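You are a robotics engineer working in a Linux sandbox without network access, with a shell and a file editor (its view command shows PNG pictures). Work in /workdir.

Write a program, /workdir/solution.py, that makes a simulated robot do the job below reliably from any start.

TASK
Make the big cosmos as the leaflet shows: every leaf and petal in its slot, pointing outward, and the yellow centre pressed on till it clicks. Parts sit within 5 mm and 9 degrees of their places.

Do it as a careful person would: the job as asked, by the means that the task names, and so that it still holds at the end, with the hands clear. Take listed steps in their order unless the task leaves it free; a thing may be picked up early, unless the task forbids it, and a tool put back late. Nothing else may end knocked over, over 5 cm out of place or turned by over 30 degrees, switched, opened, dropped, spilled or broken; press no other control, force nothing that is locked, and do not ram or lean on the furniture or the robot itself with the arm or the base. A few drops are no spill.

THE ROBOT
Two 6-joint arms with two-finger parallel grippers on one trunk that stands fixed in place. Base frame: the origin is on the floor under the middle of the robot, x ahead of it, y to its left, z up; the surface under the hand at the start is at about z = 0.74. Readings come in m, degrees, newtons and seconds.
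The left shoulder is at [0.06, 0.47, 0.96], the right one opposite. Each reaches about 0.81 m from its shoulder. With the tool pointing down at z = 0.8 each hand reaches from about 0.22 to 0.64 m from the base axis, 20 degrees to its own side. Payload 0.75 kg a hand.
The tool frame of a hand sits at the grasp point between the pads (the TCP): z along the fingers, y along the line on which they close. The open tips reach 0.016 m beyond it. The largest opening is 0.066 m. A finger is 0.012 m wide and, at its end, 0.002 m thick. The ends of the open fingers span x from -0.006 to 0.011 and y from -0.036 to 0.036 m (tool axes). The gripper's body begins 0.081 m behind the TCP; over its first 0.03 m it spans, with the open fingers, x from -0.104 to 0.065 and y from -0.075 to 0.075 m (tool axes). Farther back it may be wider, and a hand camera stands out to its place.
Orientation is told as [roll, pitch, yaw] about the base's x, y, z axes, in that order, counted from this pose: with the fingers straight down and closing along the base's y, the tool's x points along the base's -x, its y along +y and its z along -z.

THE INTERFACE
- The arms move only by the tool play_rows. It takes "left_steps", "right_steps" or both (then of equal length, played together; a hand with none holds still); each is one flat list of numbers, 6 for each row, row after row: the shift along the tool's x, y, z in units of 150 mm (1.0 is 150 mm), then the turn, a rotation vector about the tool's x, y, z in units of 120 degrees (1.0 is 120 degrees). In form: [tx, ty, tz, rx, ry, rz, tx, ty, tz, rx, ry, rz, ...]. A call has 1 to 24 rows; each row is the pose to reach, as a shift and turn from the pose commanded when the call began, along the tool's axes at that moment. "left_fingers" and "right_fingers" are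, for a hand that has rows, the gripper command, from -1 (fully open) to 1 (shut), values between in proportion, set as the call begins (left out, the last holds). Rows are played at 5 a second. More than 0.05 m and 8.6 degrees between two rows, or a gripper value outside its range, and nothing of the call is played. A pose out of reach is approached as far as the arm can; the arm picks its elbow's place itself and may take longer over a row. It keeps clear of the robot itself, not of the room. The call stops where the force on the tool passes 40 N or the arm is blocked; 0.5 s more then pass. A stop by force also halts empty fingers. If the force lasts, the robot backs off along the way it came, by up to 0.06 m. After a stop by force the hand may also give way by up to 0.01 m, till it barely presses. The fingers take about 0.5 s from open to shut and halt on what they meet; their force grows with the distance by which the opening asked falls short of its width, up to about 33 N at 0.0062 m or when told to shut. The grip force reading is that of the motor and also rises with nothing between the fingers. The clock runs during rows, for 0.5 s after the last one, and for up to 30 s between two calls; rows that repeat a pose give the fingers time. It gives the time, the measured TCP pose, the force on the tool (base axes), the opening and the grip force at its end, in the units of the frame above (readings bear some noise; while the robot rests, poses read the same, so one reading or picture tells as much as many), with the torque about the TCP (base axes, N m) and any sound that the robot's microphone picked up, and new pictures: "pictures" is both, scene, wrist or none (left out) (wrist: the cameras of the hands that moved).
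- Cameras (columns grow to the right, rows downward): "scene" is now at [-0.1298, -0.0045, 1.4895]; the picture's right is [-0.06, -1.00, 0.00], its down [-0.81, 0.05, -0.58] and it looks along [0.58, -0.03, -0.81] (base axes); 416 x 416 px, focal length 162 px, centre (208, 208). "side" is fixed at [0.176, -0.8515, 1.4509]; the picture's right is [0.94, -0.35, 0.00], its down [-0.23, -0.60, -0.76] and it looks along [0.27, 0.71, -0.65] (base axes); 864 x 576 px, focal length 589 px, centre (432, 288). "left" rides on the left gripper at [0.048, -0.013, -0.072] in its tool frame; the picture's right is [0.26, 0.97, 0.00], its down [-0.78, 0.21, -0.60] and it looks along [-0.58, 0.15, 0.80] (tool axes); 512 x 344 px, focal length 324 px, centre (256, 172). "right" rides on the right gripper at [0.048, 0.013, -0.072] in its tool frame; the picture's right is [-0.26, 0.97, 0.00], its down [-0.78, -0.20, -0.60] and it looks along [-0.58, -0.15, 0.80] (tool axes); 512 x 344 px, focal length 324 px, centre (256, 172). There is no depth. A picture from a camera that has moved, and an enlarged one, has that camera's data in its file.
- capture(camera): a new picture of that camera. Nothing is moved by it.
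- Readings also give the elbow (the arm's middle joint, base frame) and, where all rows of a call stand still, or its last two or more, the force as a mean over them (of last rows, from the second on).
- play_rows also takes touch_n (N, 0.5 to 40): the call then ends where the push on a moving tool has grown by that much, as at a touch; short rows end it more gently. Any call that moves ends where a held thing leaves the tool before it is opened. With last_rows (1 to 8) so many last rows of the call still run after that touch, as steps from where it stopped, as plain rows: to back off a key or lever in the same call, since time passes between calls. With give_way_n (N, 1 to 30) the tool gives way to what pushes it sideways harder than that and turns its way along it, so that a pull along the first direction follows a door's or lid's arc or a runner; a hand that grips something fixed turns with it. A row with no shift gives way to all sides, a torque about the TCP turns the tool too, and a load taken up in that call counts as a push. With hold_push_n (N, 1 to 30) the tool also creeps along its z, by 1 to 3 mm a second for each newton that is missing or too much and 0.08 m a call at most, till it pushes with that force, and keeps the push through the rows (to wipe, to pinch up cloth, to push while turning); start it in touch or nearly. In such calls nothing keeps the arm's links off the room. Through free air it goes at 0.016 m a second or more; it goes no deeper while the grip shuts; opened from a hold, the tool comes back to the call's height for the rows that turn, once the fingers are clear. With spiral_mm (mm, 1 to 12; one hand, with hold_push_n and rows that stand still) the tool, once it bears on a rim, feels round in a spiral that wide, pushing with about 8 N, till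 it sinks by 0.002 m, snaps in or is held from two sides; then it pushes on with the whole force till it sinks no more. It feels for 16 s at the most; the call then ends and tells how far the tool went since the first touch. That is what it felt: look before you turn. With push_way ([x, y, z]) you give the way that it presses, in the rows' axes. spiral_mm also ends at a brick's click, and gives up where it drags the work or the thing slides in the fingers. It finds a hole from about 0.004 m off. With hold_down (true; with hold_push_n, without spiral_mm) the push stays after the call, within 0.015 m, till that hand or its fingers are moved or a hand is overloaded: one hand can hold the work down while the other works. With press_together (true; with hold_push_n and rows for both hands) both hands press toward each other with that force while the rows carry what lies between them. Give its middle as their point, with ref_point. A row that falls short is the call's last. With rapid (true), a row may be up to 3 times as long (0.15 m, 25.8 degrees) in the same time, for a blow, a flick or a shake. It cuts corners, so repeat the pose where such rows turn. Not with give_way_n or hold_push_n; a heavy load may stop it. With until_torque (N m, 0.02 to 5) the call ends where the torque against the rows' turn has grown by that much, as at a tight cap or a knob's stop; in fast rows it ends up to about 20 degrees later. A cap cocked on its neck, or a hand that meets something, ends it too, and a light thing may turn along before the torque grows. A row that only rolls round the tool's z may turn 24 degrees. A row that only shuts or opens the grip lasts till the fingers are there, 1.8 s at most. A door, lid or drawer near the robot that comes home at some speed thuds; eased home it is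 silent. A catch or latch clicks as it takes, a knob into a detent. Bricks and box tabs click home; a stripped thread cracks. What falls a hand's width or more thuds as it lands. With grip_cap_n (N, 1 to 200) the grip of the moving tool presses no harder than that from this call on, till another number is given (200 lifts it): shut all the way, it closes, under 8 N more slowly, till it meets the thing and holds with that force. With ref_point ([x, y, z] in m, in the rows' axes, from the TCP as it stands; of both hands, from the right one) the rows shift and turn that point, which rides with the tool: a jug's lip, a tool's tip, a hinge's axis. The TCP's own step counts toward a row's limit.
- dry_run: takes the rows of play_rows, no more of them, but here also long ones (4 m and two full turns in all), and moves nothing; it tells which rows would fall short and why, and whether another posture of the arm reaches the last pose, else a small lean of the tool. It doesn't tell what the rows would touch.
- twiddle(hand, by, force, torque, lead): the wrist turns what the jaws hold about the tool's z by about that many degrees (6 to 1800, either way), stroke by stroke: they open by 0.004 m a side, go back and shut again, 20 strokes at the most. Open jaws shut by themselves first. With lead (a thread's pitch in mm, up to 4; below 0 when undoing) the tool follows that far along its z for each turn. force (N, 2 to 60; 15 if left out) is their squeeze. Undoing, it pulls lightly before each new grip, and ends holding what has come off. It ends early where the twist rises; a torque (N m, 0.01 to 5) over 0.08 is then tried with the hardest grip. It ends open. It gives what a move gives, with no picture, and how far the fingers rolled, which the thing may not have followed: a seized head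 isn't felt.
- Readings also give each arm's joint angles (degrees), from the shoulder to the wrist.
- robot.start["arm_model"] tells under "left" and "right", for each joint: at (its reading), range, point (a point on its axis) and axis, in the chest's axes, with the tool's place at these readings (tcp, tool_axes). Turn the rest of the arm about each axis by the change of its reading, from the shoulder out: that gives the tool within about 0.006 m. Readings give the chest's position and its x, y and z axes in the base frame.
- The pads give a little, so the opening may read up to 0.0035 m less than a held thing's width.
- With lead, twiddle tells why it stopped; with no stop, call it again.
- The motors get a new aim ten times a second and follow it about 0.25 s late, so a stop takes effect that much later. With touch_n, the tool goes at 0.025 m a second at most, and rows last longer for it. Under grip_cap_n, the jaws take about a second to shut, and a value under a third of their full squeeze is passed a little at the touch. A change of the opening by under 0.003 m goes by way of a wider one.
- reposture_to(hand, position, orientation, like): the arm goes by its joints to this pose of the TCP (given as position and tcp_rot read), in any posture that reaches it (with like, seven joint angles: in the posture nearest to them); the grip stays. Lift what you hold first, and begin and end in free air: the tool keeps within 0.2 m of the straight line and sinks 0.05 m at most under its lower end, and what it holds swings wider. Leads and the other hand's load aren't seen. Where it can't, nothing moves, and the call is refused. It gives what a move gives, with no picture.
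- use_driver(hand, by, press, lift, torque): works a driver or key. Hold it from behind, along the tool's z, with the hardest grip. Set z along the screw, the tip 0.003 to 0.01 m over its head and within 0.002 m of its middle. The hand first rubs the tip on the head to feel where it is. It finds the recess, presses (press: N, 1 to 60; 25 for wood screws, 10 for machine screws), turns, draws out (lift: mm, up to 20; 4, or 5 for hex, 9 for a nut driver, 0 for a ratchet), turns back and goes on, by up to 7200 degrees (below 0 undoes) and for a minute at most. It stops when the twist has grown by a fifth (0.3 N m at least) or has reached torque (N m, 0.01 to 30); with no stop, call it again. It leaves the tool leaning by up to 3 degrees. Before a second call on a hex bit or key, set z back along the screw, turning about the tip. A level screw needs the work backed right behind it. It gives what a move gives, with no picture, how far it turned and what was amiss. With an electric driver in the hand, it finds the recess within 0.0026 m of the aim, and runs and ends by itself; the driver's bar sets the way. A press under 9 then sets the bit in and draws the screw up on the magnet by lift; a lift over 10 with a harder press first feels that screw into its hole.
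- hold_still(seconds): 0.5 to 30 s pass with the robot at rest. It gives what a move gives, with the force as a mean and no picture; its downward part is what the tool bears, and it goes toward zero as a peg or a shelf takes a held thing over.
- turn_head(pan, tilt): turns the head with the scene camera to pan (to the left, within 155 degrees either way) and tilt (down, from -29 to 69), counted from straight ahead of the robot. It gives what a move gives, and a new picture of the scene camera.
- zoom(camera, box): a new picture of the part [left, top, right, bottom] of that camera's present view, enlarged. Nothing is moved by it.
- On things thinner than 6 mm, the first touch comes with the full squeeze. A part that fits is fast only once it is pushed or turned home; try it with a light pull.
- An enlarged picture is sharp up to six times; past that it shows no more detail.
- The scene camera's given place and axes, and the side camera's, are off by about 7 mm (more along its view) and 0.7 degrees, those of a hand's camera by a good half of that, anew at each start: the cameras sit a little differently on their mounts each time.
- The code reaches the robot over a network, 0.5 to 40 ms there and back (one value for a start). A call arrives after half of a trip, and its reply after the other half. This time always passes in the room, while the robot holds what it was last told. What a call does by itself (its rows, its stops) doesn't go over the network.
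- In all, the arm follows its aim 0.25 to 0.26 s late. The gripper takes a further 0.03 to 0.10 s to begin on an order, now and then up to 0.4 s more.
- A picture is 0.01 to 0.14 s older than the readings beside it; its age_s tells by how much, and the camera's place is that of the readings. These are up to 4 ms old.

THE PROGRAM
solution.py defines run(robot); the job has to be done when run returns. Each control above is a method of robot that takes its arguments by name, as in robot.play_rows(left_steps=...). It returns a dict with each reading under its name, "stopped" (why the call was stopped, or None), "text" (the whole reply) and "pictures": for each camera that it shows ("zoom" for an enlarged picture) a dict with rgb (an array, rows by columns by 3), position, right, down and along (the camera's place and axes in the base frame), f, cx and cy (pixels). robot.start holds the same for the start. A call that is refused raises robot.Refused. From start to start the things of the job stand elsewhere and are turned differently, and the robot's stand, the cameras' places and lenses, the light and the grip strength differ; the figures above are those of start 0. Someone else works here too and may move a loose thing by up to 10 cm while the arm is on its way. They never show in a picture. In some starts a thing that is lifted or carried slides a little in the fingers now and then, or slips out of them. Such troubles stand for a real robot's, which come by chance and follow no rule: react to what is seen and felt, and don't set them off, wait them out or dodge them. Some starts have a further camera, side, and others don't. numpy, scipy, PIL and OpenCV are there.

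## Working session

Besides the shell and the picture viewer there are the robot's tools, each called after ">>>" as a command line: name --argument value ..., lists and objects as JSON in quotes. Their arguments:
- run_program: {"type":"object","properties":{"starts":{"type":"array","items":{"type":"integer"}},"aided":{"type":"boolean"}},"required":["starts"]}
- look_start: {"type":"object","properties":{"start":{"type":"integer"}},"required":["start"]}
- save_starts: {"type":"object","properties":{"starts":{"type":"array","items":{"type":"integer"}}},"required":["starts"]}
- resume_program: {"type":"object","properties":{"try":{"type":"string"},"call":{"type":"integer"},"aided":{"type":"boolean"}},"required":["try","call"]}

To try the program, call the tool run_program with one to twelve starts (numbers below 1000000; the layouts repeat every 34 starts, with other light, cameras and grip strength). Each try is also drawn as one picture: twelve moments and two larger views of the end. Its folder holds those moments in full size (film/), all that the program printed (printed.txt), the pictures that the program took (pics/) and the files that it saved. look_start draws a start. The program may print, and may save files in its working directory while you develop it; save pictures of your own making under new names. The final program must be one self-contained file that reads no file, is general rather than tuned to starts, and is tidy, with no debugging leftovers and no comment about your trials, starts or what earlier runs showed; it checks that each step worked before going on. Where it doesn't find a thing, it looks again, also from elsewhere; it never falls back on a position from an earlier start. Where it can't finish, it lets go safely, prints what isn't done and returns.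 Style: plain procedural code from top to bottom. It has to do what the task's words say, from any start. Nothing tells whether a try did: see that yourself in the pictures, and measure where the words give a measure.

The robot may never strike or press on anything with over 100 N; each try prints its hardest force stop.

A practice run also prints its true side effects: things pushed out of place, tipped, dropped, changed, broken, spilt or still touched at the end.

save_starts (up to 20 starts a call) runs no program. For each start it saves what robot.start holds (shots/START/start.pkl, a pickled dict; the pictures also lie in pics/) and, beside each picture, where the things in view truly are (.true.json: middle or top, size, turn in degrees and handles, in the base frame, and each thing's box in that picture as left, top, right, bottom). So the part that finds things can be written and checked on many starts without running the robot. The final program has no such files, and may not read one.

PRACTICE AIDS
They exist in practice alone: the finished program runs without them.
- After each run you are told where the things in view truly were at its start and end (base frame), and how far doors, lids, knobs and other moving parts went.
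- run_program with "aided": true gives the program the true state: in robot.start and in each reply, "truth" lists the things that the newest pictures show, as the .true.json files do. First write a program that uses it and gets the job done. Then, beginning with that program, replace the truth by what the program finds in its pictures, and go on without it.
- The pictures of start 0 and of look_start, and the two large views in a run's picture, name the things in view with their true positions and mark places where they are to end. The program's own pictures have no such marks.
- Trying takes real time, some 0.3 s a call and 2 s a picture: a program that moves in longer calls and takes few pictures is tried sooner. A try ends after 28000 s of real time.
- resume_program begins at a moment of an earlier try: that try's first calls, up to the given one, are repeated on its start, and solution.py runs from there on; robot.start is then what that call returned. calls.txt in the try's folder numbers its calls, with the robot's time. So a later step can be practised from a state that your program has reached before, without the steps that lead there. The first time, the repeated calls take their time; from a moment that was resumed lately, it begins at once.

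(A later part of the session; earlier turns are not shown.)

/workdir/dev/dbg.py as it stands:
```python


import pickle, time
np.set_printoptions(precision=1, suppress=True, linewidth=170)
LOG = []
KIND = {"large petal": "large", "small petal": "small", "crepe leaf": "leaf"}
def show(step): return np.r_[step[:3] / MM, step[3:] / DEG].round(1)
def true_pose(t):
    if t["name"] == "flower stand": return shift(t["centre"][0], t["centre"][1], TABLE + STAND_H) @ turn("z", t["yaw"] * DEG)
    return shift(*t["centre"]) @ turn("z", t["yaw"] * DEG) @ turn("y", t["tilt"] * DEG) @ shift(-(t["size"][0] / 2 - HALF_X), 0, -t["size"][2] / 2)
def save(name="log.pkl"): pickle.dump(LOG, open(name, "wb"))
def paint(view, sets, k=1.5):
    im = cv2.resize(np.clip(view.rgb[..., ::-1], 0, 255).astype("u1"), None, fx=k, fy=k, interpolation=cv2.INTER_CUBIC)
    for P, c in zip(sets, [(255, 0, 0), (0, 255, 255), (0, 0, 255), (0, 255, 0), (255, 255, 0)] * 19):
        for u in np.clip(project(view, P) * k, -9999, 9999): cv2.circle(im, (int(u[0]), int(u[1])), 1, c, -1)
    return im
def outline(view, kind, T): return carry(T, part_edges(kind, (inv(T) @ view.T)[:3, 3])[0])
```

View /workdir/runs/026_start1/film.png

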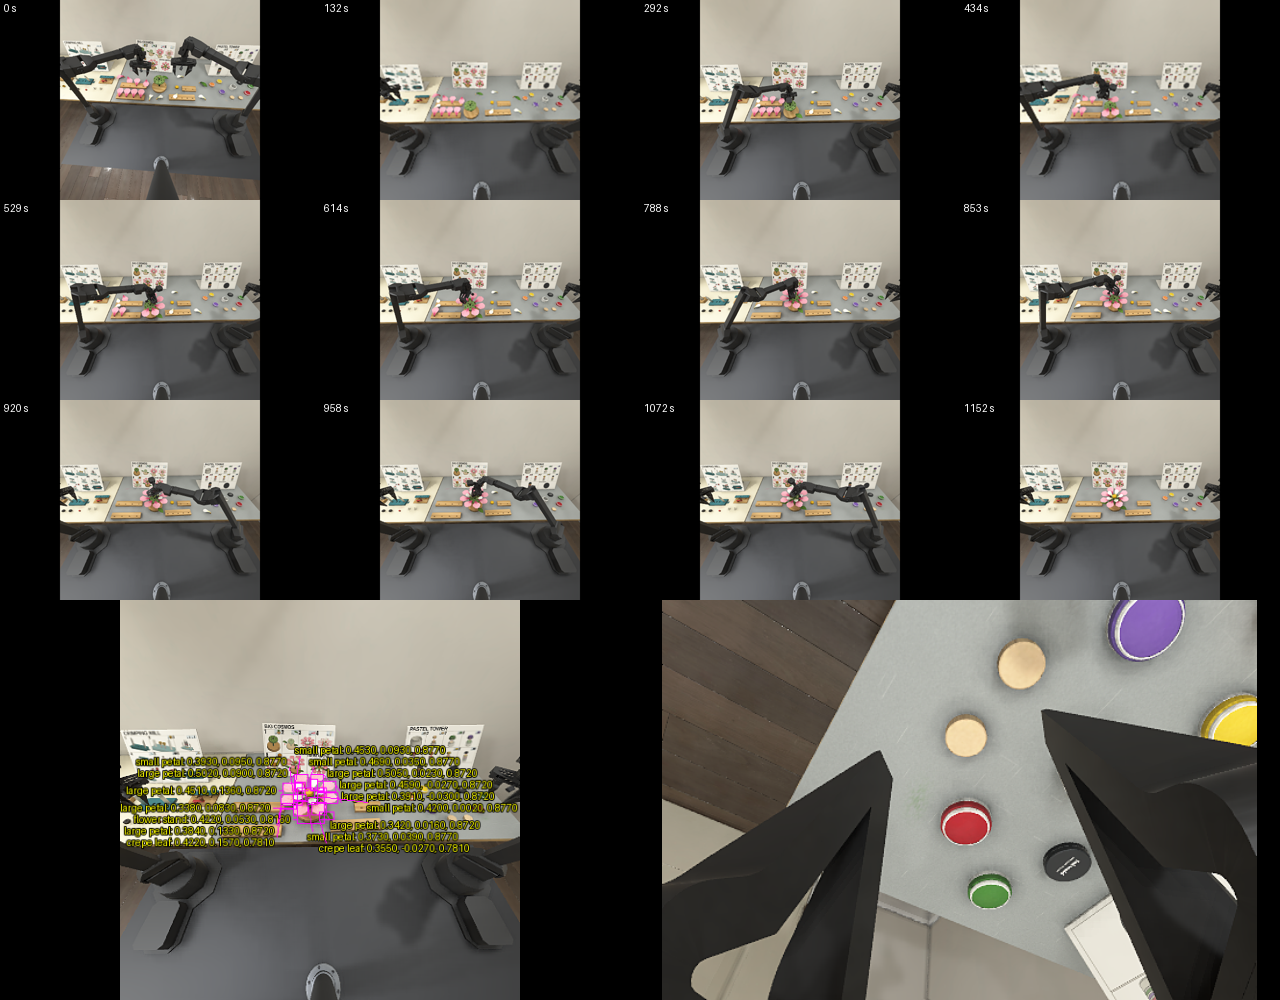

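```bash
cd /workdir; ls; wc -l src/*.py; cat mk.sh; ls runs | tail -20
```

```text
__pycache__
dev
mk.sh
pics
runs
shots
solution.py
src
src_025
src_before_ctx
start0
tmp
tools
  125 src/a_geom.py
  168 src/b_model.py
  344 src/c_vision.py
  195 src/d_motion.py
  143 src/e_world.py
  421 src/f_plan.py
  375 src/g_act.py
  100 src/h_run.py
 1871 total
#!/bin/bash
# usage: mk.sh experiment.py : builds solution.py from src + debug helpers + experiment
cd /workdir; cat src/*.py dev/dbg.py "$@" > solution.py; python -m py_compile solution.py
022_start3
022_start5
022_start6
023_start0
023_start1
023_start2
024_start0
024_start2
025_start0
025_start1
025_start10
025_start7
025_start8
025_start9
026_start1
026_start10
026_start2
026_start5
026_start8
026_start9
```

```bash
cd /workdir; cat src/a_geom.py src/b_model.py
```

```text
from types import SimpleNamespace as Record

import cv2
import numpy as np
from scipy import ndimage
from scipy.spatial.transform import Rotation

MM = 0.001
DEG = np.pi / 180
TABLE = 0.74
UP = np.array([0.0, 0.0, 1.0])
DOWN = np.diag([-1.0, 1.0, -1.0, 1.0])
RANDOM = np.random.default_rng(0)


class Trouble(Exception):
    """A step did not go as planned."""


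# ---------------------------------------------------------------- poses (4 x 4, stackable)

def shift(x=0.0, y=0.0, z=0.0):
    x, y, z = np.broadcast_arrays(x, y, z)
    T = np.tile(np.eye(4), x.shape + (1, 1))
    T[..., :3, 3] = np.stack([x, y, z], -1)
    return T


def turn(axis, angle):
    i, j = {"x": (1, 2), "y": (2, 0), "z": (0, 1)}[axis]
    T = np.tile(np.eye(4), np.shape(angle) + (1, 1))
    T[..., i, i] = T[..., j, j] = np.cos(angle)
    T[..., j, i], T[..., i, j] = np.sin(angle), -np.sin(angle)
    return T


def inv(T):
    return np.linalg.inv(T)


def carry(T, points):
    """Points (n x 3) as the pose or poses T carry them."""
    return points @ np.swapaxes(T[..., :3, :3], -1, -2) + T[..., None, :3, 3]


def nudged(T, step):
    """T shifted by step[:3] and turned about its own origin by step[3:], in the outer axes."""
    step = np.asarray(step, float)
    out = np.broadcast_to(T, np.broadcast_shapes(T.shape, step.shape[:-1] + (4, 4))).copy()
    out[..., :3, 3] += step[..., :3]
    if step.shape[-1] == 6:
        out[..., :3, :3] = Rotation.from_rotvec(step[..., 3:]).as_matrix() @ out[..., :3, :3]
    return out


def raised(T, distance):
    return nudged(T, [0, 0, distance])


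def drawn_back(T, distance):
    return T @ shift(0, 0, -distance)


def gap(A, B):
    """The step that nudges A onto B."""
    return np.r_[B[:3, 3] - A[:3, 3], Rotation.from_matrix(B[:3, :3] @ A[:3, :3].T).as_rotvec()]


def norm(v):
    return np.linalg.norm(v, axis=-1)


def grid(*axes):
    return [a.ravel() for a in np.meshgrid(*axes, indexing="ij")]


def heading(T):
    """Direction of a part's blade on the table, taken from its crosswise axis."""
    return np.arctan2(-T[..., 0, 1], T[..., 1, 1])


# ---------------------------------------------------------------- arm kinematics

UPPER, BEND, FORE, WRIST = np.hypot(0.0595, 0.3), np.arctan2(0.0595, 0.3), 0.3, 0.1998
JOINT_LOW = np.array([-170, -95, 16, -120, 13, -163]) * DEG
JOINT_HIGH = np.array([170, 67, 170, 120, 119, 163]) * DEG


def wrist_of(arm, T):
    return T[..., :3, 3] - WRIST * T[..., :3, 2] - arm.shoulder


def arm_frame(wrist):
    """The first three joint angles for a wrist place, and the forearm's axes."""
    elbow = np.arccos(np.clip((norm(wrist) ** 2 - UPPER ** 2 - FORE ** 2) / (2 * UPPER * FORE), -1, 1))
    waist = np.arctan2(wrist[..., 1], wrist[..., 0])
    lift = (np.arctan2(norm(wrist[..., :2]), wrist[..., 2]) - BEND
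            - np.arctan2(FORE * np.sin(elbow), UPPER + FORE * np.cos(elbow)))
    return [waist, lift, elbow + BEND], turn("z", waist) @ turn("y", lift + elbow + BEND)


def joints_for(arm, T):
    first, forearm = arm_frame(wrist_of(arm, T))
    M = np.swapaxes(forearm, -1, -2) @ T
    return np.stack(first + [np.arctan2(M[..., 1, 2], M[..., 0, 2]), np.arccos(np.clip(M[..., 2, 2], -1, 1)),
                             np.arctan2(M[..., 2, 1], -M[..., 2, 0])], -1)


def tool_at(arm, wrist, last):
    """The tool's pose for a wrist place and the last three joint angles."""
    T = arm_frame(wrist)[1] @ turn("z", last[..., 0]) @ turn("y", last[..., 1]) @ turn("z", last[..., 2])
    T[..., :3, 3] = arm.shoulder + wrist + WRIST * T[..., :3, 2]
    return T


def tool_for(arm, q):
    lift, fold = q[..., 1] + BEND, q[..., 1] + q[..., 2]
    radius, z = UPPER * np.sin(lift) + FORE * np.sin(fold), UPPER * np.cos(lift) + FORE * np.cos(fold)
    return tool_at(arm, np.stack([radius * np.cos(q[..., 0]), radius * np.sin(q[..., 0]), z], -1), q[..., 3:])


def joint_room(arm, T):
    """How far the joints stay from their limits."""
    q = joints_for(arm, T)
    return np.minimum(q - JOINT_LOW, JOINT_HIGH - q).min(-1)


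# ---------------------------------------------------------------- shapes

def box(xs, ys, zs):
    """All points with these coordinates, which are given in mm."""
    return np.c_[tuple(grid(xs, ys, zs))] * MM


def arc(radius, z, angles):
    c, s = np.cos(angles), np.sin(angles)
    return np.c_[radius * c, radius * s, z + 0 * c], np.c_[-s, c, 0 * c]


def rings(*profile, count=36):
    """Points round the z axis for each (radius, z) in mm."""
    return np.vstack([arc(radius * MM, z * MM, np.arange(count) * 2 * np.pi / count)[0] for radius, z in profile])


def mirrored(points):
    return np.vstack([points, points * [1, -1, 1]])


# A leaf or petal has its origin under its tab, z along the tab and x toward the blade.
HALF_X, HALF_Y, CHAMFER, TAB, COLLAR = 2.9 * MM, 5.9 * MM, 3 * MM, 16 * MM, 29.9 * MM
RIMS = {  # one half of each blade's rim, in mm
    "large": [(3.1, 6.4, 28.3), (9.1, 8.4, 30.3), (16.2, 12.1, 32.6), (24.5, 17.4, 35.5), (34.8, 24.1, 38.9),
              (42.2, 28.5, 41.3), (50.2, 31.8, 43.6), (56.8, 32.4, 45.2), (62.5, 31.1, 46.1), (71.5, 24.3, 46.3),
              (82.6, 17, 46.5), (83.1, 12.7, 45), (82.6, 8.5, 43.4), (87.8, 0, 44.6)],
    "small": [(3.6, 6.5, 29.7), (6.6, 7.4, 32.3), (12.2, 10.2, 36.9), (16.3, 12.6, 40.1), (20.9, 15.4, 43.6),
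              (25, 17.6, 46.6), (29.3, 19.3, 49.4), (33.6, 19.8, 51.9), (37.3, 18.9, 53.6), (45.1, 13.3, 55.1),
              (48.5, 10.7, 55.5), (48.8, 8, 54.4), (48.5, 5.3, 53.5), (51.6, 0, 54.2)],
    "leaf": [(2.2, 6.4, 30.8), (8.5, 12.2, 34.4), (16.9, 16.9, 38.7), (25.8, 19.7, 42.9), (32.9, 20.4, 45.7),
             (39.2, 20, 47.9), (45.4, 18.6, 49.7), (52.3, 16, 51.2), (60.8, 11.7, 52.3), (69, 6.2, 52.5),
             (76.7, 0, 52.5)]}
RIMS = {kind: np.array(rim) * MM for kind, rim in RIMS.items()}
BLADES = {kind: np.polyfit(rim[:-2, 0], rim[:-2, 2], 1) for kind, rim in RIMS.items()}  # z as a line in x
LYING = {"large": 27 * DEG, "small": 47 * DEG, "leaf": 34 * DEG, "centre": 0.0}  # tilt when resting on the table
FALLEN = {"large": (31, 63, 194), "small": (40, 67, 211), "leaf": (45, 60, 204)}  # keeled over, on its side, its back
HEAD = shift(0, 0, COLLAR)

# The yellow centre has its origin in the middle of its flat underside.
DOME = rings((19.3, 0), (19.3, 13.5), (15.3, 18.2), (8, 21.5), (1, 22.6))

PIECES = {kind: [box((-2.9, 2.9), (-5.9, 5.9), heights) for heights in ((0, 16), (16, 30))]
          + [mirrored(rim[k:k + 2]) for k in range(len(rim) - 1)] for kind, rim in RIMS.items()}
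PIECES["centre"] = [DOME]
BODY = {kind: np.vstack([PIECES[kind][0], mirrored(rim), rim * [1, 0, 1]]) for kind, rim in RIMS.items()}
BODY["centre"] = rings((19.3, 0), (18, 16), count=12)

# The stand has its origin in the middle of the green disc's top.
DISC_R, DISC_H, BOSS_R, PEG_H = 54 * MM, 14 * MM, 8 * MM, 27 * MM
BASE_R, BASE_TOP, STAND_H, RACK_H = 75 * MM, -95 * MM, 125 * MM, 20 * MM
BASE, STEM, DISC = rings((75, -125), (75, -95)), rings((8, -95), (8, 29)), rings((54, 0), (54, -14), (10, -30))
BOSS, PEG = rings((8, 0), (8, 17), count=24), rings((3.9, 17), (3.9, 24.5), (2.6, 27), count=16)
SLOT_X, SLOT_Y, DEPTH, PEG_DEPTH = 3.3 * MM, 6.3 * MM, 14 * MM, 9.5 * MM
SLOTS = {"leaf": turn("z", np.array([-20, -160]) * DEG) @ shift(66 * MM, 0, BASE_TOP),  # in the leaflet's order
         "large": turn("z", np.arange(0, 360, 45) * DEG) @ shift(45 * MM),
         "small": turn("z", np.arange(18, 360, 72) * DEG) @ shift(25 * MM),
         "centre": shift(0, 0, [PEG_H])}
SEATS = {kind: slots @ shift(0, 0, -PEG_DEPTH if kind == "centre" else -DEPTH) for kind, slots in SLOTS.items()}
SLUMP = shift(-0.55 * MM) @ turn("y", 3.7 * DEG)  # a seated part leans outward as far as its slot lets it

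# The hand, in the tool frame. A finger's y counts from its inner face.
PAD = np.array([3.4, 0, 17]) * MM  # between the fingertips
FINGER = np.vstack([box((-1.5, 8.5), (0, 2.5), (17.4,)), box((-24, 22), (6, 28), (-45,)),
                    box((-24, 22), (8, 36), (-62,))])
FINGERTIP = np.vstack([box((-1.5, 8.5), (0, 2.5), (17,)), box((-5, 10.5), (1, 7), (7,)),
                       box((-9, 13), (2, 12), (-5,)), box((-14, 1, 16), (3, 18), (-20,))])
HAND = np.vstack([box((-20, 0, 22), (-38, -15, 15, 38), (-40,)), box((-20, 27), np.linspace(-75, 75, 7), (-68,)),
                  box((-20, 27), (-75, 75), (-100,)), box((-114, -88, -62, -40), (-22, 0, 22), (-90,)),
                  box((-114,), (-22, 0, 22), (-135,)), box((48, 68), (-26, 0, 26), (-68,)),
                  box((68,), (-26, 0, 26), (-94,)), rings((42, -150), (42, -220), count=8)])


def segments(pieces):
    """Sample points and their tangents along straight pieces (from, to, count)."""
    a, b, count = (np.repeat(column, [piece[2] for piece in pieces], 0) for column in zip(*pieces))
    along = (np.hstack([np.arange(piece[2]) for piece in pieces]) + 0.5) / count * 0.9 + 0.05
    return a + (b - a) * along[:, None], (b - a) / norm(b - a)[:, None]


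def finger_edges(opening):
    corners = np.array([(7.96, 0.24, 17.38), (-1.23, 0.1, 17.13), (-12.17, 3.08, -14),
                        (8.58, 2.48, 16.59), (14.88, 15.42, -14)]) * MM + [0, opening / 2, 0]
    return segments([(c[i], c[j], count) for c in (corners, corners * [1, -1, 1])
                     for i, j, count in ((0, 1, 4), (1, 2, 12), (3, 4, 10))])


def seen_from(eye, points):
    """Where the points show to an eye that looks at the origin, in units of its focal length."""
    rays = (points - eye) @ np.linalg.svd(eye[None])[2].T
    return rays[:, 1:] / np.maximum(abs(rays[:, :1]), 0.01)


def silhouette(points, eye):
    """The outline of a convex body from the place eye."""
    outline = points[cv2.convexHull(seen_from(eye, points).astype("f4"), returnPoints=False)[:, 0]]
    return segments([(a, b, 1 + int(norm(b - a) / 0.004)) for a, b in zip(outline, np.roll(outline, 1, 0))])


def unhidden(points, pieces, eye):
    """Which of the points no convex piece hides from the place eye."""
    def pixels(places):
        return np.clip(seen_from(eye, places) * 200 + 250, 0, 499).astype("i4")

    depths = np.full((500, 500), np.inf, "f4")
    for piece in sorted(pieces, key=lambda piece: -norm(piece - eye).max()):
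        cv2.fillConvexPoly(depths, cv2.convexHull(pixels(piece)), float(norm(piece - eye).max()))
    columns, rows = pixels(points).T
    return norm(points - eye) < cv2.erode(depths, np.ones((3, 3)))[rows, columns] + 2 * MM


OUTLINES = {kind: segments([(a, b, 3) for half in (rim, rim * [1, -1, 1]) for a, b in zip(half, half[1:])])
            for kind, rim in RIMS.items()}


def part_edges(kind, eye, with_tab=True):
    """The edges of a part that show from the place eye."""
    if kind == "centre":
        return silhouette(DOME, eye)
    corners = [(HALF_X, HALF_Y), (-HALF_X, HALF_Y), (-HALF_X, -HALF_Y), (HALF_X, -HALF_Y)]
    facing = [eye[1] > HALF_Y, eye[0] < -HALF_X, eye[1] < -HALF_Y, eye[0] > HALF_X]
    pieces = []
    for i, (c, d) in enumerate(zip(corners, corners[1:] + corners[:1])):
        if facing[i] != facing[i - 1]:
            pieces.append(((*c, TAB + MM), (*c, COLLAR - MM), 6))
            if with_tab:
                pieces.append(((*c, CHAMFER + MM), (*c, TAB - MM), 6))
        if facing[i]:
            pieces.append(((*c, TAB), (*d, TAB), 5))
            if with_tab:
                pieces.append(((*c, CHAMFER), (*d, CHAMFER), 5))
        elif i != 3:
            pieces.append(((*c, COLLAR), (*d, COLLAR), 4))
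    rim, (slope, level), (points, tangents) = RIMS[kind], BLADES[kind], segments(pieces)
    under, over = (p @ [-slope, 0, 1] - level for p in (points, eye))
    x, y, _ = (points + (eye - points) * (under / (under - over))[:, None]).T
    seen = (under * over > 0) | (abs(y) > np.interp(x, rim[:, 0], rim[:, 1], -1, -1) + MM)
    return np.vstack([points[seen], OUTLINES[kind][0]]), np.vstack([tangents[seen], OUTLINES[kind][1]])


def blade_points(kind, across, wider=0.0):
    rim = RIMS[kind][1:-1] + [0, wider, 0]
    return np.vstack([rim * [1, share, 1] for share in across])


INSIDE = {kind: blade_points(kind, (-0.8, -0.3, 0.3, 0.8)) for kind in RIMS}
AROUND = {kind: np.vstack([blade_points(kind, (1, -1), 5 * MM), rim[-1] + box((5,), (-8, 0, 8), (0,))])
          for kind, rim in RIMS.items()}
INSIDE["centre"], AROUND["centre"] = rings((6, 10), (15, 10), count=12), rings((29, 10), count=24)
MIDDLE = {kind: points.mean(0) for kind, points in INSIDE.items()}


def slot_edges(slots):
    points, tangents = segments(
        [((s * SLOT_X, -4.5 * MM, 0), (s * SLOT_X, 4.5 * MM, 0), 5) for s in (1, -1)]
        + [((-2 * MM, s * SLOT_Y, 0), (2 * MM, s * SLOT_Y, 0), 3) for s in (1, -1)])
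    return carry(slots, points).reshape(-1, 3), (tangents @ np.swapaxes(slots[:, :3, :3], 1, 2)).reshape(-1, 3)


def pieces_at(kind, T):
    return [carry(T, piece) for piece in PIECES[kind]]


def seated_pieces(stand, filled):
    return [piece for kind in SEATS for seat in SEATS[kind][filled[kind]]
            for piece in pieces_at(kind, stand @ seat @ SLUMP)]
```

```bash
cd /workdir; cat src/c_vision.py
```

```text
# ---------------------------------------------------------------- pictures

def soft(x):
    return 0.5 + 0.5 * np.tanh(x)


def tint_of(rgb):
    """A camera's colour cast, from a picture that shows mostly the grey table."""
    pixels = np.log(rgb[::3, ::3].reshape(-1, 3) + 6.0)
    pixels, tint = pixels[pixels.mean(1) > 4.1], np.zeros(3)
    for spread in (0.35, 0.15, 0.08):
        tint = np.median(pixels[np.ptp(pixels - tint, axis=1) < spread], axis=0)
    return tint - tint.mean()


def make_view(picture, tint):
    """A picture with its camera's pose, and its colours as logarithms relative to the grey table."""
    u, _, v = np.linalg.svd(np.c_[picture["right"], picture["down"], picture["along"]])
    T = shift(*picture["position"])
    T[:3, :3] = u @ v
    rgb = cv2.GaussianBlur(picture["rgb"].astype("f4"), (0, 0), 0.7)
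    log = (np.log(rgb + 6) - tint).astype("f4")
    light = log.mean(2)
    table = np.median(np.r_[light[(np.ptp(log, axis=2) < 0.08) & (light > 4.1)], np.full(300, 5.0)])
    return Record(T=T, f=picture["f"], centre=np.array([picture["cx"], picture["cy"]]), rgb=rgb,
                  red=log[..., 0] - log[..., 1], blue=log[..., 2] - log[..., 1], light=light - np.float32(table),
                  clear=np.ones_like(light), colours={}, masked={}, tool=None)


def project(view, points):
    q = (points - view.T[:3, 3]) @ view.T[:3, :3]
    return q[..., :2] / np.maximum(q[..., 2:], 0.01) * view.f + view.centre


def cast(view, pixels, z):
    """Where the rays of these pixels meet the height z."""
    rays = np.c_[(pixels - view.centre) / view.f, np.ones(len(pixels))] @ view.T[:3, :3].T
    return view.T[:3, 3] + rays * ((z - view.T[2, 3]) / np.minimum(rays[:, 2], -0.05))[:, None]


def sample(image, pixels, outside=0.0):
    flat = (pixels.reshape(-1, 2) - 0.5).astype("f4")
    count = len(flat)
    flat = np.vstack([flat, np.zeros((-count % 1024 + 1024, 2), "f4")]).reshape(-1, 1024, 2)
    out = cv2.remap(image, flat, None, cv2.INTER_LINEAR, borderMode=cv2.BORDER_CONSTANT, borderValue=(outside,) * 3)
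    return out.reshape(-1, *image.shape[2:])[:count].reshape(pixels.shape[:-1] + image.shape[2:])


def blot(view, image, pieces, margin):
    """A copy of the image with these convex pieces blacked out, and a margin (pixels) round them."""
    image = image.copy()
    for piece in pieces:
        hull = cv2.convexHull(np.clip(project(view, piece), -9000, 9000).astype("i4"))
        cv2.fillConvexPoly(image, hull, 0)
        cv2.polylines(image, [hull], True, 0, 2 * margin + 1)
    return image


def hide(view, pieces, margin=1):
    """The view with all that these pieces cover marked as telling nothing."""
    return Record(**{**vars(view), "clear": blot(view, view.clear, pieces, margin), "masked": {}})


def in_sight(view, points):
    return sample(view.clear, project(view, points)) > 0.7


def wide_blur(image):
    small = cv2.resize(image.astype("f4"), None, fx=1 / 8, fy=1 / 8, interpolation=cv2.INTER_AREA)
    return cv2.resize(cv2.GaussianBlur(small, (0, 0), 4), image.shape[::-1])


def colour(view, name):
    """How well each pixel fits a material, from 0 to 1."""
    if name not in view.colours:
        red, blue, light = view.red, view.blue, view.light
        if name == "large":
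            fit = soft((red - 0.19) / 0.04) * soft((blue - 0.1 * red + 0.07) / 0.05) * soft((light + 1.5) / 0.2)
        elif name == "leaf":
            fit = soft((-red - 0.14) / 0.05) * soft((-blue - 0.2) / 0.08)
        elif name == "disc":
            fit = soft((0.13 - abs(red + 0.2)) / 0.03) * soft((-blue - 0.25) / 0.06) * soft((light + 0.85) / 0.1)
        elif name == "stem":
            fit = colour(view, "leaf") * soft((-light - 0.75) / 0.15)
        elif name == "wood":
            fit = soft((red - 0.12) / 0.04) * soft((-blue - 0.2) / 0.05) * soft((blue + 1.0) / 0.1)
        elif name == "centre":
            fit = soft((red - 0.14) / 0.05) * soft((0.55 - red) / 0.05) * soft((-blue - 0.95) / 0.15)
        elif name == "pale":
            fit = soft((0.11 - abs(red)) / 0.03) * soft((-blue - 0.17) / 0.05) * soft((blue + 0.75) / 0.1)
        elif name == "grey":
            fit = soft((0.1 - abs(red)) / 0.03) * soft((0.11 - abs(blue)) / 0.03) * soft((light + 1.0) / 0.1)
        elif name == "cream":
            fit = soft((red - blue - 0.1) / 0.02) * soft((0.26 - red + blue) / 0.02) * soft((light + 0.8) / 0.1)
        elif name == "light":
            fit = np.clip(light, -1.5, 0)
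        else:
            ground = np.zeros_like(light)
            for _ in range(2):
                table = colour(view, "grey") * (light < ground + 0.2)
                ground = wide_blur(table * light) / (wide_blur(table) + 0.02)
            fit = soft((light - ground - 0.17) / 0.06) * soft((0.12 - abs(red)) / 0.03) * soft((blue + 0.6) / 0.1)
        view.colours[name] = fit.astype("f4")
    return view.colours[name]


def share(view, name, poses, points):
    """For each pose, the share of these points that shows a material. Hidden points count for little."""
    if name not in view.masked:
        view.masked[name] = np.dstack([colour(view, name) * view.clear, view.clear])
    if len(poses) > 4000 or not len(poses):
        return np.hstack([[]] + [share(view, name, poses[k:k + 4000], points) for k in range(0, len(poses), 4000)])
    lens = np.c_[view.f * np.eye(3, 2), np.r_[view.centre - 0.5, 1]] @ inv(view.T)[:3]
    x, y, z = np.moveaxis(lens @ poses, 1, 0).astype("f4") @ np.c_[points, np.ones(len(points))].T.astype("f4")
    z = np.maximum(z, 0.01)
    fit, seen = cv2.reduce(cv2.remap(view.masked[name], x / z, y / z, cv2.INTER_LINEAR), 1, cv2.REDUCE_AVG)[:, 0].T
    return fit / (0.25 + 0.75 * seen)


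# ---------------------------------------------------------------- fitting a shape to a picture

def spread_of(mm, degrees):
    return np.r_[np.broadcast_to(mm, 3) * MM, np.broadcast_to(degrees, 3) * DEG]


def polish(score, T, spread, rounds=7, count=160):
    """Climb score(poses) from the pose T by ever smaller random steps."""
    for k in range(rounds):
        steps = RANDOM.normal(size=(count, 6)) * spread * 0.72 ** k
        steps[0] = 0
        poses = nudged(T, steps)
        scores = score(poses)
        T = poses[scores.argmax()]
    return T, float(scores.max())


def find_edges(view, points, tangents, reach):
    """For each point, the strongest edge across its tangent within reach (pixels)."""
    def change(values):
        step = values[:, 8:] - values[:, :-8]
        return np.nan_to_num(norm(step - 0.7 * step.mean(-1, keepdims=True)))

    at = project(view, points)
    along = project(view, points + 1e-4 * tangents) - at
    normal = along[:, ::-1] * [1, -1] / (norm(along)[:, None] + 1e-12)
    steps = np.arange(-4 * np.ceil(reach) - 12, 4 * np.ceil(reach) + 13) / 4
    across = at[:, None] + normal[:, None] * steps[:, None]
    profile = sample(view.rgb, across, np.nan)
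    strength, steps, rows = change(np.log(profile + 8)), steps[4:-4], np.arange(len(at))
    peak = (strength[:, 5:-5] >= strength[:, 6:-4]) & (strength[:, 5:-5] >= strength[:, 4:-6])
    peak &= sample(view.clear, across[:, 9:-9]) > 0.7
    best = (peak * np.sqrt(strength[:, 5:-5]) * np.exp(-0.5 * (steps[5:-5] / reach) ** 2)).argmax(1) + 5
    near = best[:, None] + np.arange(-5, 6)
    slope = change(profile)[rows[:, None], near]
    weight = np.maximum(slope - 0.75 * slope.max(1, keepdims=True), 0) + 1e-9
    offset = (weight * steps[near]).sum(1) / weight.sum(1)
    found = peak[rows, best - 5] & (strength[rows, best] > 0.035) & np.isfinite(profile).all((1, 2))
    return at + normal * offset[:, None], normal, found


def fit_edges(views, edges, T, spread, reaches):
    """Move the pose T till its edges(eye) lie on edges of the pictures.

    spread tells how far it may move along and about its own axes, reaches how far (mm) each round looks.
    Gives the pose and the share of the edge points in sight that were met.
    """
    prior, met = T, 0.0
    for reach in reaches:
        matches = []
        for view in views:
            points, tangents = edges((inv(T) @ view.T)[:3, 3])
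            seen = in_sight(view, carry(T, points))
            if seen.any():
                points, tangents = points[seen], tangents[seen] @ T[:3, :3].T
                pixels = np.clip(reach * MM * view.f / np.median(norm(carry(T, points) - view.T[:3, 3])), 1.5, 60)
                matches.append((view, points, *find_edges(view, carry(T, points), tangents, pixels), pixels / 3))
        if not matches:
            return T, 0.0
        for _ in range(3):
            tries = T @ nudged(np.eye(4), np.vstack([np.zeros(6), 1e-5 * np.eye(6)]))
            miss = np.hstack([((project(view, carry(tries, points)) - target) * normal).sum(-1) / noise + 1e3 * ~found
                              for view, points, target, normal, found, noise in matches])
            slope = (miss[1:] - miss[0]) / 1e-5
            weight = (miss[0] < 500) / (1 + miss[0] ** 2) ** 1.5
            pull = np.diag(1 / spread ** 2)
            step = np.linalg.solve((slope * weight) @ slope.T + pull,
                                   pull @ gap(np.eye(4), inv(T) @ prior) - (slope * weight) @ miss[0])
            T = T @ nudged(np.eye(4), step)
        met = float((abs(miss[0]) < 1.5).sum() / max(miss.shape[1], 25))
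    return T, met


# ---------------------------------------------------------------- finding the parts

STALK = {"large": "large", "small": "pale", "leaf": "stem"}


def part_score(view, kind, poses):
    """How well the colours of the picture fit a part at each of these poses (about 1 at best)."""
    blade = share(view, kind, poses, INSIDE[kind]) - 0.8 * share(view, kind, poses, AROUND[kind])
    if kind == "centre":
        return blade - share(view, "small", poses, rings((22, 10), count=24))
    collar, beside = box((0,), (-3, 3), (18, 23, 28)), box((0,), (-10, 10), (8, 16, 24))
    stalk = share(view, STALK[kind], poses, collar) - share(view, STALK[kind], poses, beside)
    return 0.75 * blade + 0.25 * stalk + 0.1 * share(view, "wood", poses, collar - [0, 0, 15 * MM])


def on_ground(kind, poses, level=TABLE):
    """The poses raised or lowered till the part touches that level."""
    return shift(0, 0, level - carry(poses, BODY[kind])[..., 2].min(-1)) @ poses


def resting_poses(kind):
    """How a part rests: upright in a rack, lying on the table or a rack, or as it may after a fall."""
    if kind == "centre":
        return shift(0, 0, TABLE + np.array([0, RACK_H]))
    tilts = np.array([4 * DEG, *(LYING[kind] + np.array([0, -13, 12, 0]) * DEG)])
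    poses = shift(0, 0, TABLE + np.array([6, 2, 2, 21, 22]) * MM) @ turn("y", tilts)
    keel, side, back = np.array(FALLEN[kind]) * DEG
    fallen = turn("x", [keel, -keel, side, -side, 0]) @ turn("y", [*tilts[[1, 1]], -np.pi / 2, -np.pi / 2, back])
    return np.concatenate([poses, on_ground(kind, fallen)])


def find_parts(view, kind, most, near=None, within=np.inf):
    """The poses that fit a part of this kind best, with their scores. What one explains is wiped for the next."""
    view = Record(**{**vars(view), "colours": {**view.colours, kind: colour(view, kind)}, "masked": {}})
    pixels = np.argwhere((colour(view, kind) * view.clear)[::2, ::2] > 0.6)[:, ::-1] * 2 + 0.5
    spins = turn("z", np.arange(0, 360, 360 if kind == "centre" else 15) * DEG)
    middle, poses = shift(*MIDDLE[kind]), []
    for rest in resting_poses(kind) @ middle:
        places = np.unique(np.round(cast(view, pixels, rest[2, 3])[:, :2] / 0.008), axis=0) * 0.008
        keep = (places[:, 0] > 0.2) & (places[:, 0] < 0.8) & (abs(places[:, 1]) < 0.72)
        places = places[keep if near is None else norm(places - near[:2]) < within]
        poses.append((shift(places[:, :1], places[:, 1:]) @ spins @ shift(*-rest[:2, 3]) @ rest).reshape(-1, 4, 4))
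    poses, found = np.concatenate(poses), []

    def score(T):
        return part_score(view, kind, T @ inv(middle)) - 0.03 * (T[:, 2, 2] < 0.3) - 0.03 * abs(T[:, 2, 1])

    poses = poses[share(view, kind, poses, INSIDE[kind][::3] - MIDDLE[kind]) > 0.3]
    scores, places = score(poses), cast(view, project(view, poses[:, :3, 3]), TABLE + RACK_H)
    while len(found) < most and scores.max(initial=0) > 0.3:
        distance = norm(places - places[scores.argmax()])
        starts, left, rough, fine = poses[distance < 0.025], scores[distance < 0.025], [], []
        while len(rough) < 12 and left.max() > max(0.25, scores.max() - 0.3):
            first = starts[left.argmax()]
            rough.append(polish(score, first, spread_of((3, 3, 1), 0 if kind == "centre" else (3, 3, 7))))
            left[norm((starts - first)[:, :3, :2].reshape(-1, 6)) < 0.4] = -1
        for T, fit in sorted(rough, key=lambda t: -t[1])[:6]:
            T, met = fit_part([view], kind, T @ inv(middle), spread_of(2, 3), (2.5, 1.5, 0.8))
            fine.append((T, 0.7 * fit + 0.3 * met))
        found.append(max(fine, key=lambda t: t[1]))
        view.colours[kind], view.masked = blot(view, colour(view, kind), pieces_at(kind, found[-1][0]), 2), {}
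        around = (distance < 0.09) & (scores > 0.25)
        scores[around] = np.minimum(scores[around], score(poses[around]))
        scores[distance < 0.01] = -1
    return sorted(found, key=lambda t: -t[1])


def fit_part(views, kind, T, spread, reaches=(3, 2, 1.2, 0.8, 0.6), with_tab=True):
    def edges(eye):
        points, tangents = part_edges(kind, eye + pivot[:3, 3], with_tab)
        return points - pivot[:3, 3], tangents

    pivot = np.eye(4) if kind == "centre" else HEAD
    T, met = fit_edges(views, edges, T @ pivot, spread * (np.repeat([1, 0.3], 3) if kind == "centre" else 1), reaches)
    return T @ inv(pivot), met


# ---------------------------------------------------------------- finding the stand

def empty_slots(filled, kinds=("leaf", "large", "small")):
    return np.concatenate([SLOTS[kind][~filled[kind]] for kind in kinds])


def stand_edges(filled, eye):
    """The edges of the stand and of the parts in it that show from the place eye."""
    toward, all_round = np.arctan2(eye[1], eye[0]), np.arange(0, 360, 6) * DEG
    sides = toward + np.arccos(min(BOSS_R / norm(eye[:2]), 1)) * np.array([1, -1])
    outlines = [slot_edges(empty_slots(filled)), arc(DISC_R, 0, all_round), silhouette(BOSS, eye), silhouette(PEG, eye),
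                arc(BASE_R, BASE_TOP, all_round[norm(eye[:2]) * np.cos(all_round - toward) < BASE_R]),
                arc(BOSS_R, BASE_TOP, toward + np.arange(-60, 61, 20) * DEG),
                segments([(foot, foot + [0, 0, 0.053], 12) for foot in arc(BOSS_R, BASE_TOP + 2 * MM, sides)[0]])]
    for kind in RIMS:
        for seat in SEATS[kind][filled[kind]] @ SLUMP:
            points, tangents = part_edges(kind, (inv(seat) @ np.r_[eye, 1])[:3], with_tab=False)
            keep = (points[:, 0] < HALF_X + MM) | (np.arange(len(points)) % 6 == 0)
            outlines.append((carry(seat, points[keep]), tangents[keep] @ seat[:3, :3].T))
    points, tangents = (np.vstack(part) for part in zip(*outlines))
    through = points + (eye - points) * (points[:, 2:] + DISC_H / 2) / (points[:, 2:] - eye[2])
    under_disc = (points[:, 2] < -MM) & (norm(through[:, :2]) < DISC_R + 12 * MM)
    seen = ~under_disc & unhidden(points, [BOSS, PEG, *seated_pieces(np.eye(4), filled)], eye)
    return points[seen], tangents[seen]


def fit_stand(views, T, filled, spread, reaches):
    return fit_edges(views, lambda eye: stand_edges(filled, eye), T, spread, reaches)


def disc_score(view, poses):
    return (share(view, "disc", poses, rings((35, 0), (51, 0), (51, -14), count=24))
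            - share(view, "disc", poses, rings((63, -7), count=24)))


def stand_score(view, poses, filled):
    """How well the picture fits the disc, its empty slots and the petals in the others."""
    def at(slots, points):
        return carry(slots, points).reshape(-1, 3)

    score = disc_score(view, poses)
    for kind in RIMS:
        empty, seats = SLOTS[kind][~filled[kind]], SEATS[kind][filled[kind]]
        if len(empty):
            score += 0.1 * len(empty) * (share(view, "light", poses, at(empty, box((0,), (-9, 9), (0,))))
                                         - share(view, "light", poses, at(empty, box((0,), (-4, 0, 4), (0,)))))
        if len(seats):
            score += 0.12 * len(seats) * (share(view, kind, poses, at(seats, INSIDE[kind][::3]))
                                          - share(view, kind, poses, at(seats, AROUND[kind][::3])))
    return score


def track_stand(view, T, filled, mm):
    """The stand's pose and score, looking only near the pose T."""
    return polish(lambda poses: stand_score(view, poses, filled), T, spread_of(mm, (1.5, 1.5, 2.5)), 8, 250)


def find_stand(view, filled):
    """The stand's pose and score, looking everywhere."""
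    pixels = np.argwhere(colour(view, "disc")[::2, ::2] > 0.6)[:, ::-1] * 2 + 0.5
    places = np.unique(np.round(cast(view, pixels, TABLE + STAND_H)[:, :2] / 0.004), axis=0) * 0.004
    places = places[(places[:, 0] > 0.2) & (places[:, 0] < 0.8)]
    if not len(places):
        return None, 0.0
    poses = shift(*places.T, TABLE + STAND_H)
    rough = disc_score(view, poses) + filled["large"].mean() * share(view, "large", poses, rings((100, 28)))
    x, y, yaw = grid(np.arange(-3, 4) * 3 * MM, np.arange(-3, 4) * 3 * MM, np.arange(0, 360, 3) * DEG)
    poses = poses[rough.argmax()] @ shift(x, y) @ turn("z", yaw)
    scores, tries = stand_score(view, poses, filled), []
    for _ in range(6):
        tries.append(polish(lambda T: stand_score(view, T, filled), poses[scores.argmax()], spread_of(2, 1.5)))
        scores[np.cos(yaw - yaw[scores.argmax()]) > 0.95] = -9
    return max(tries, key=lambda t: t[1])
```

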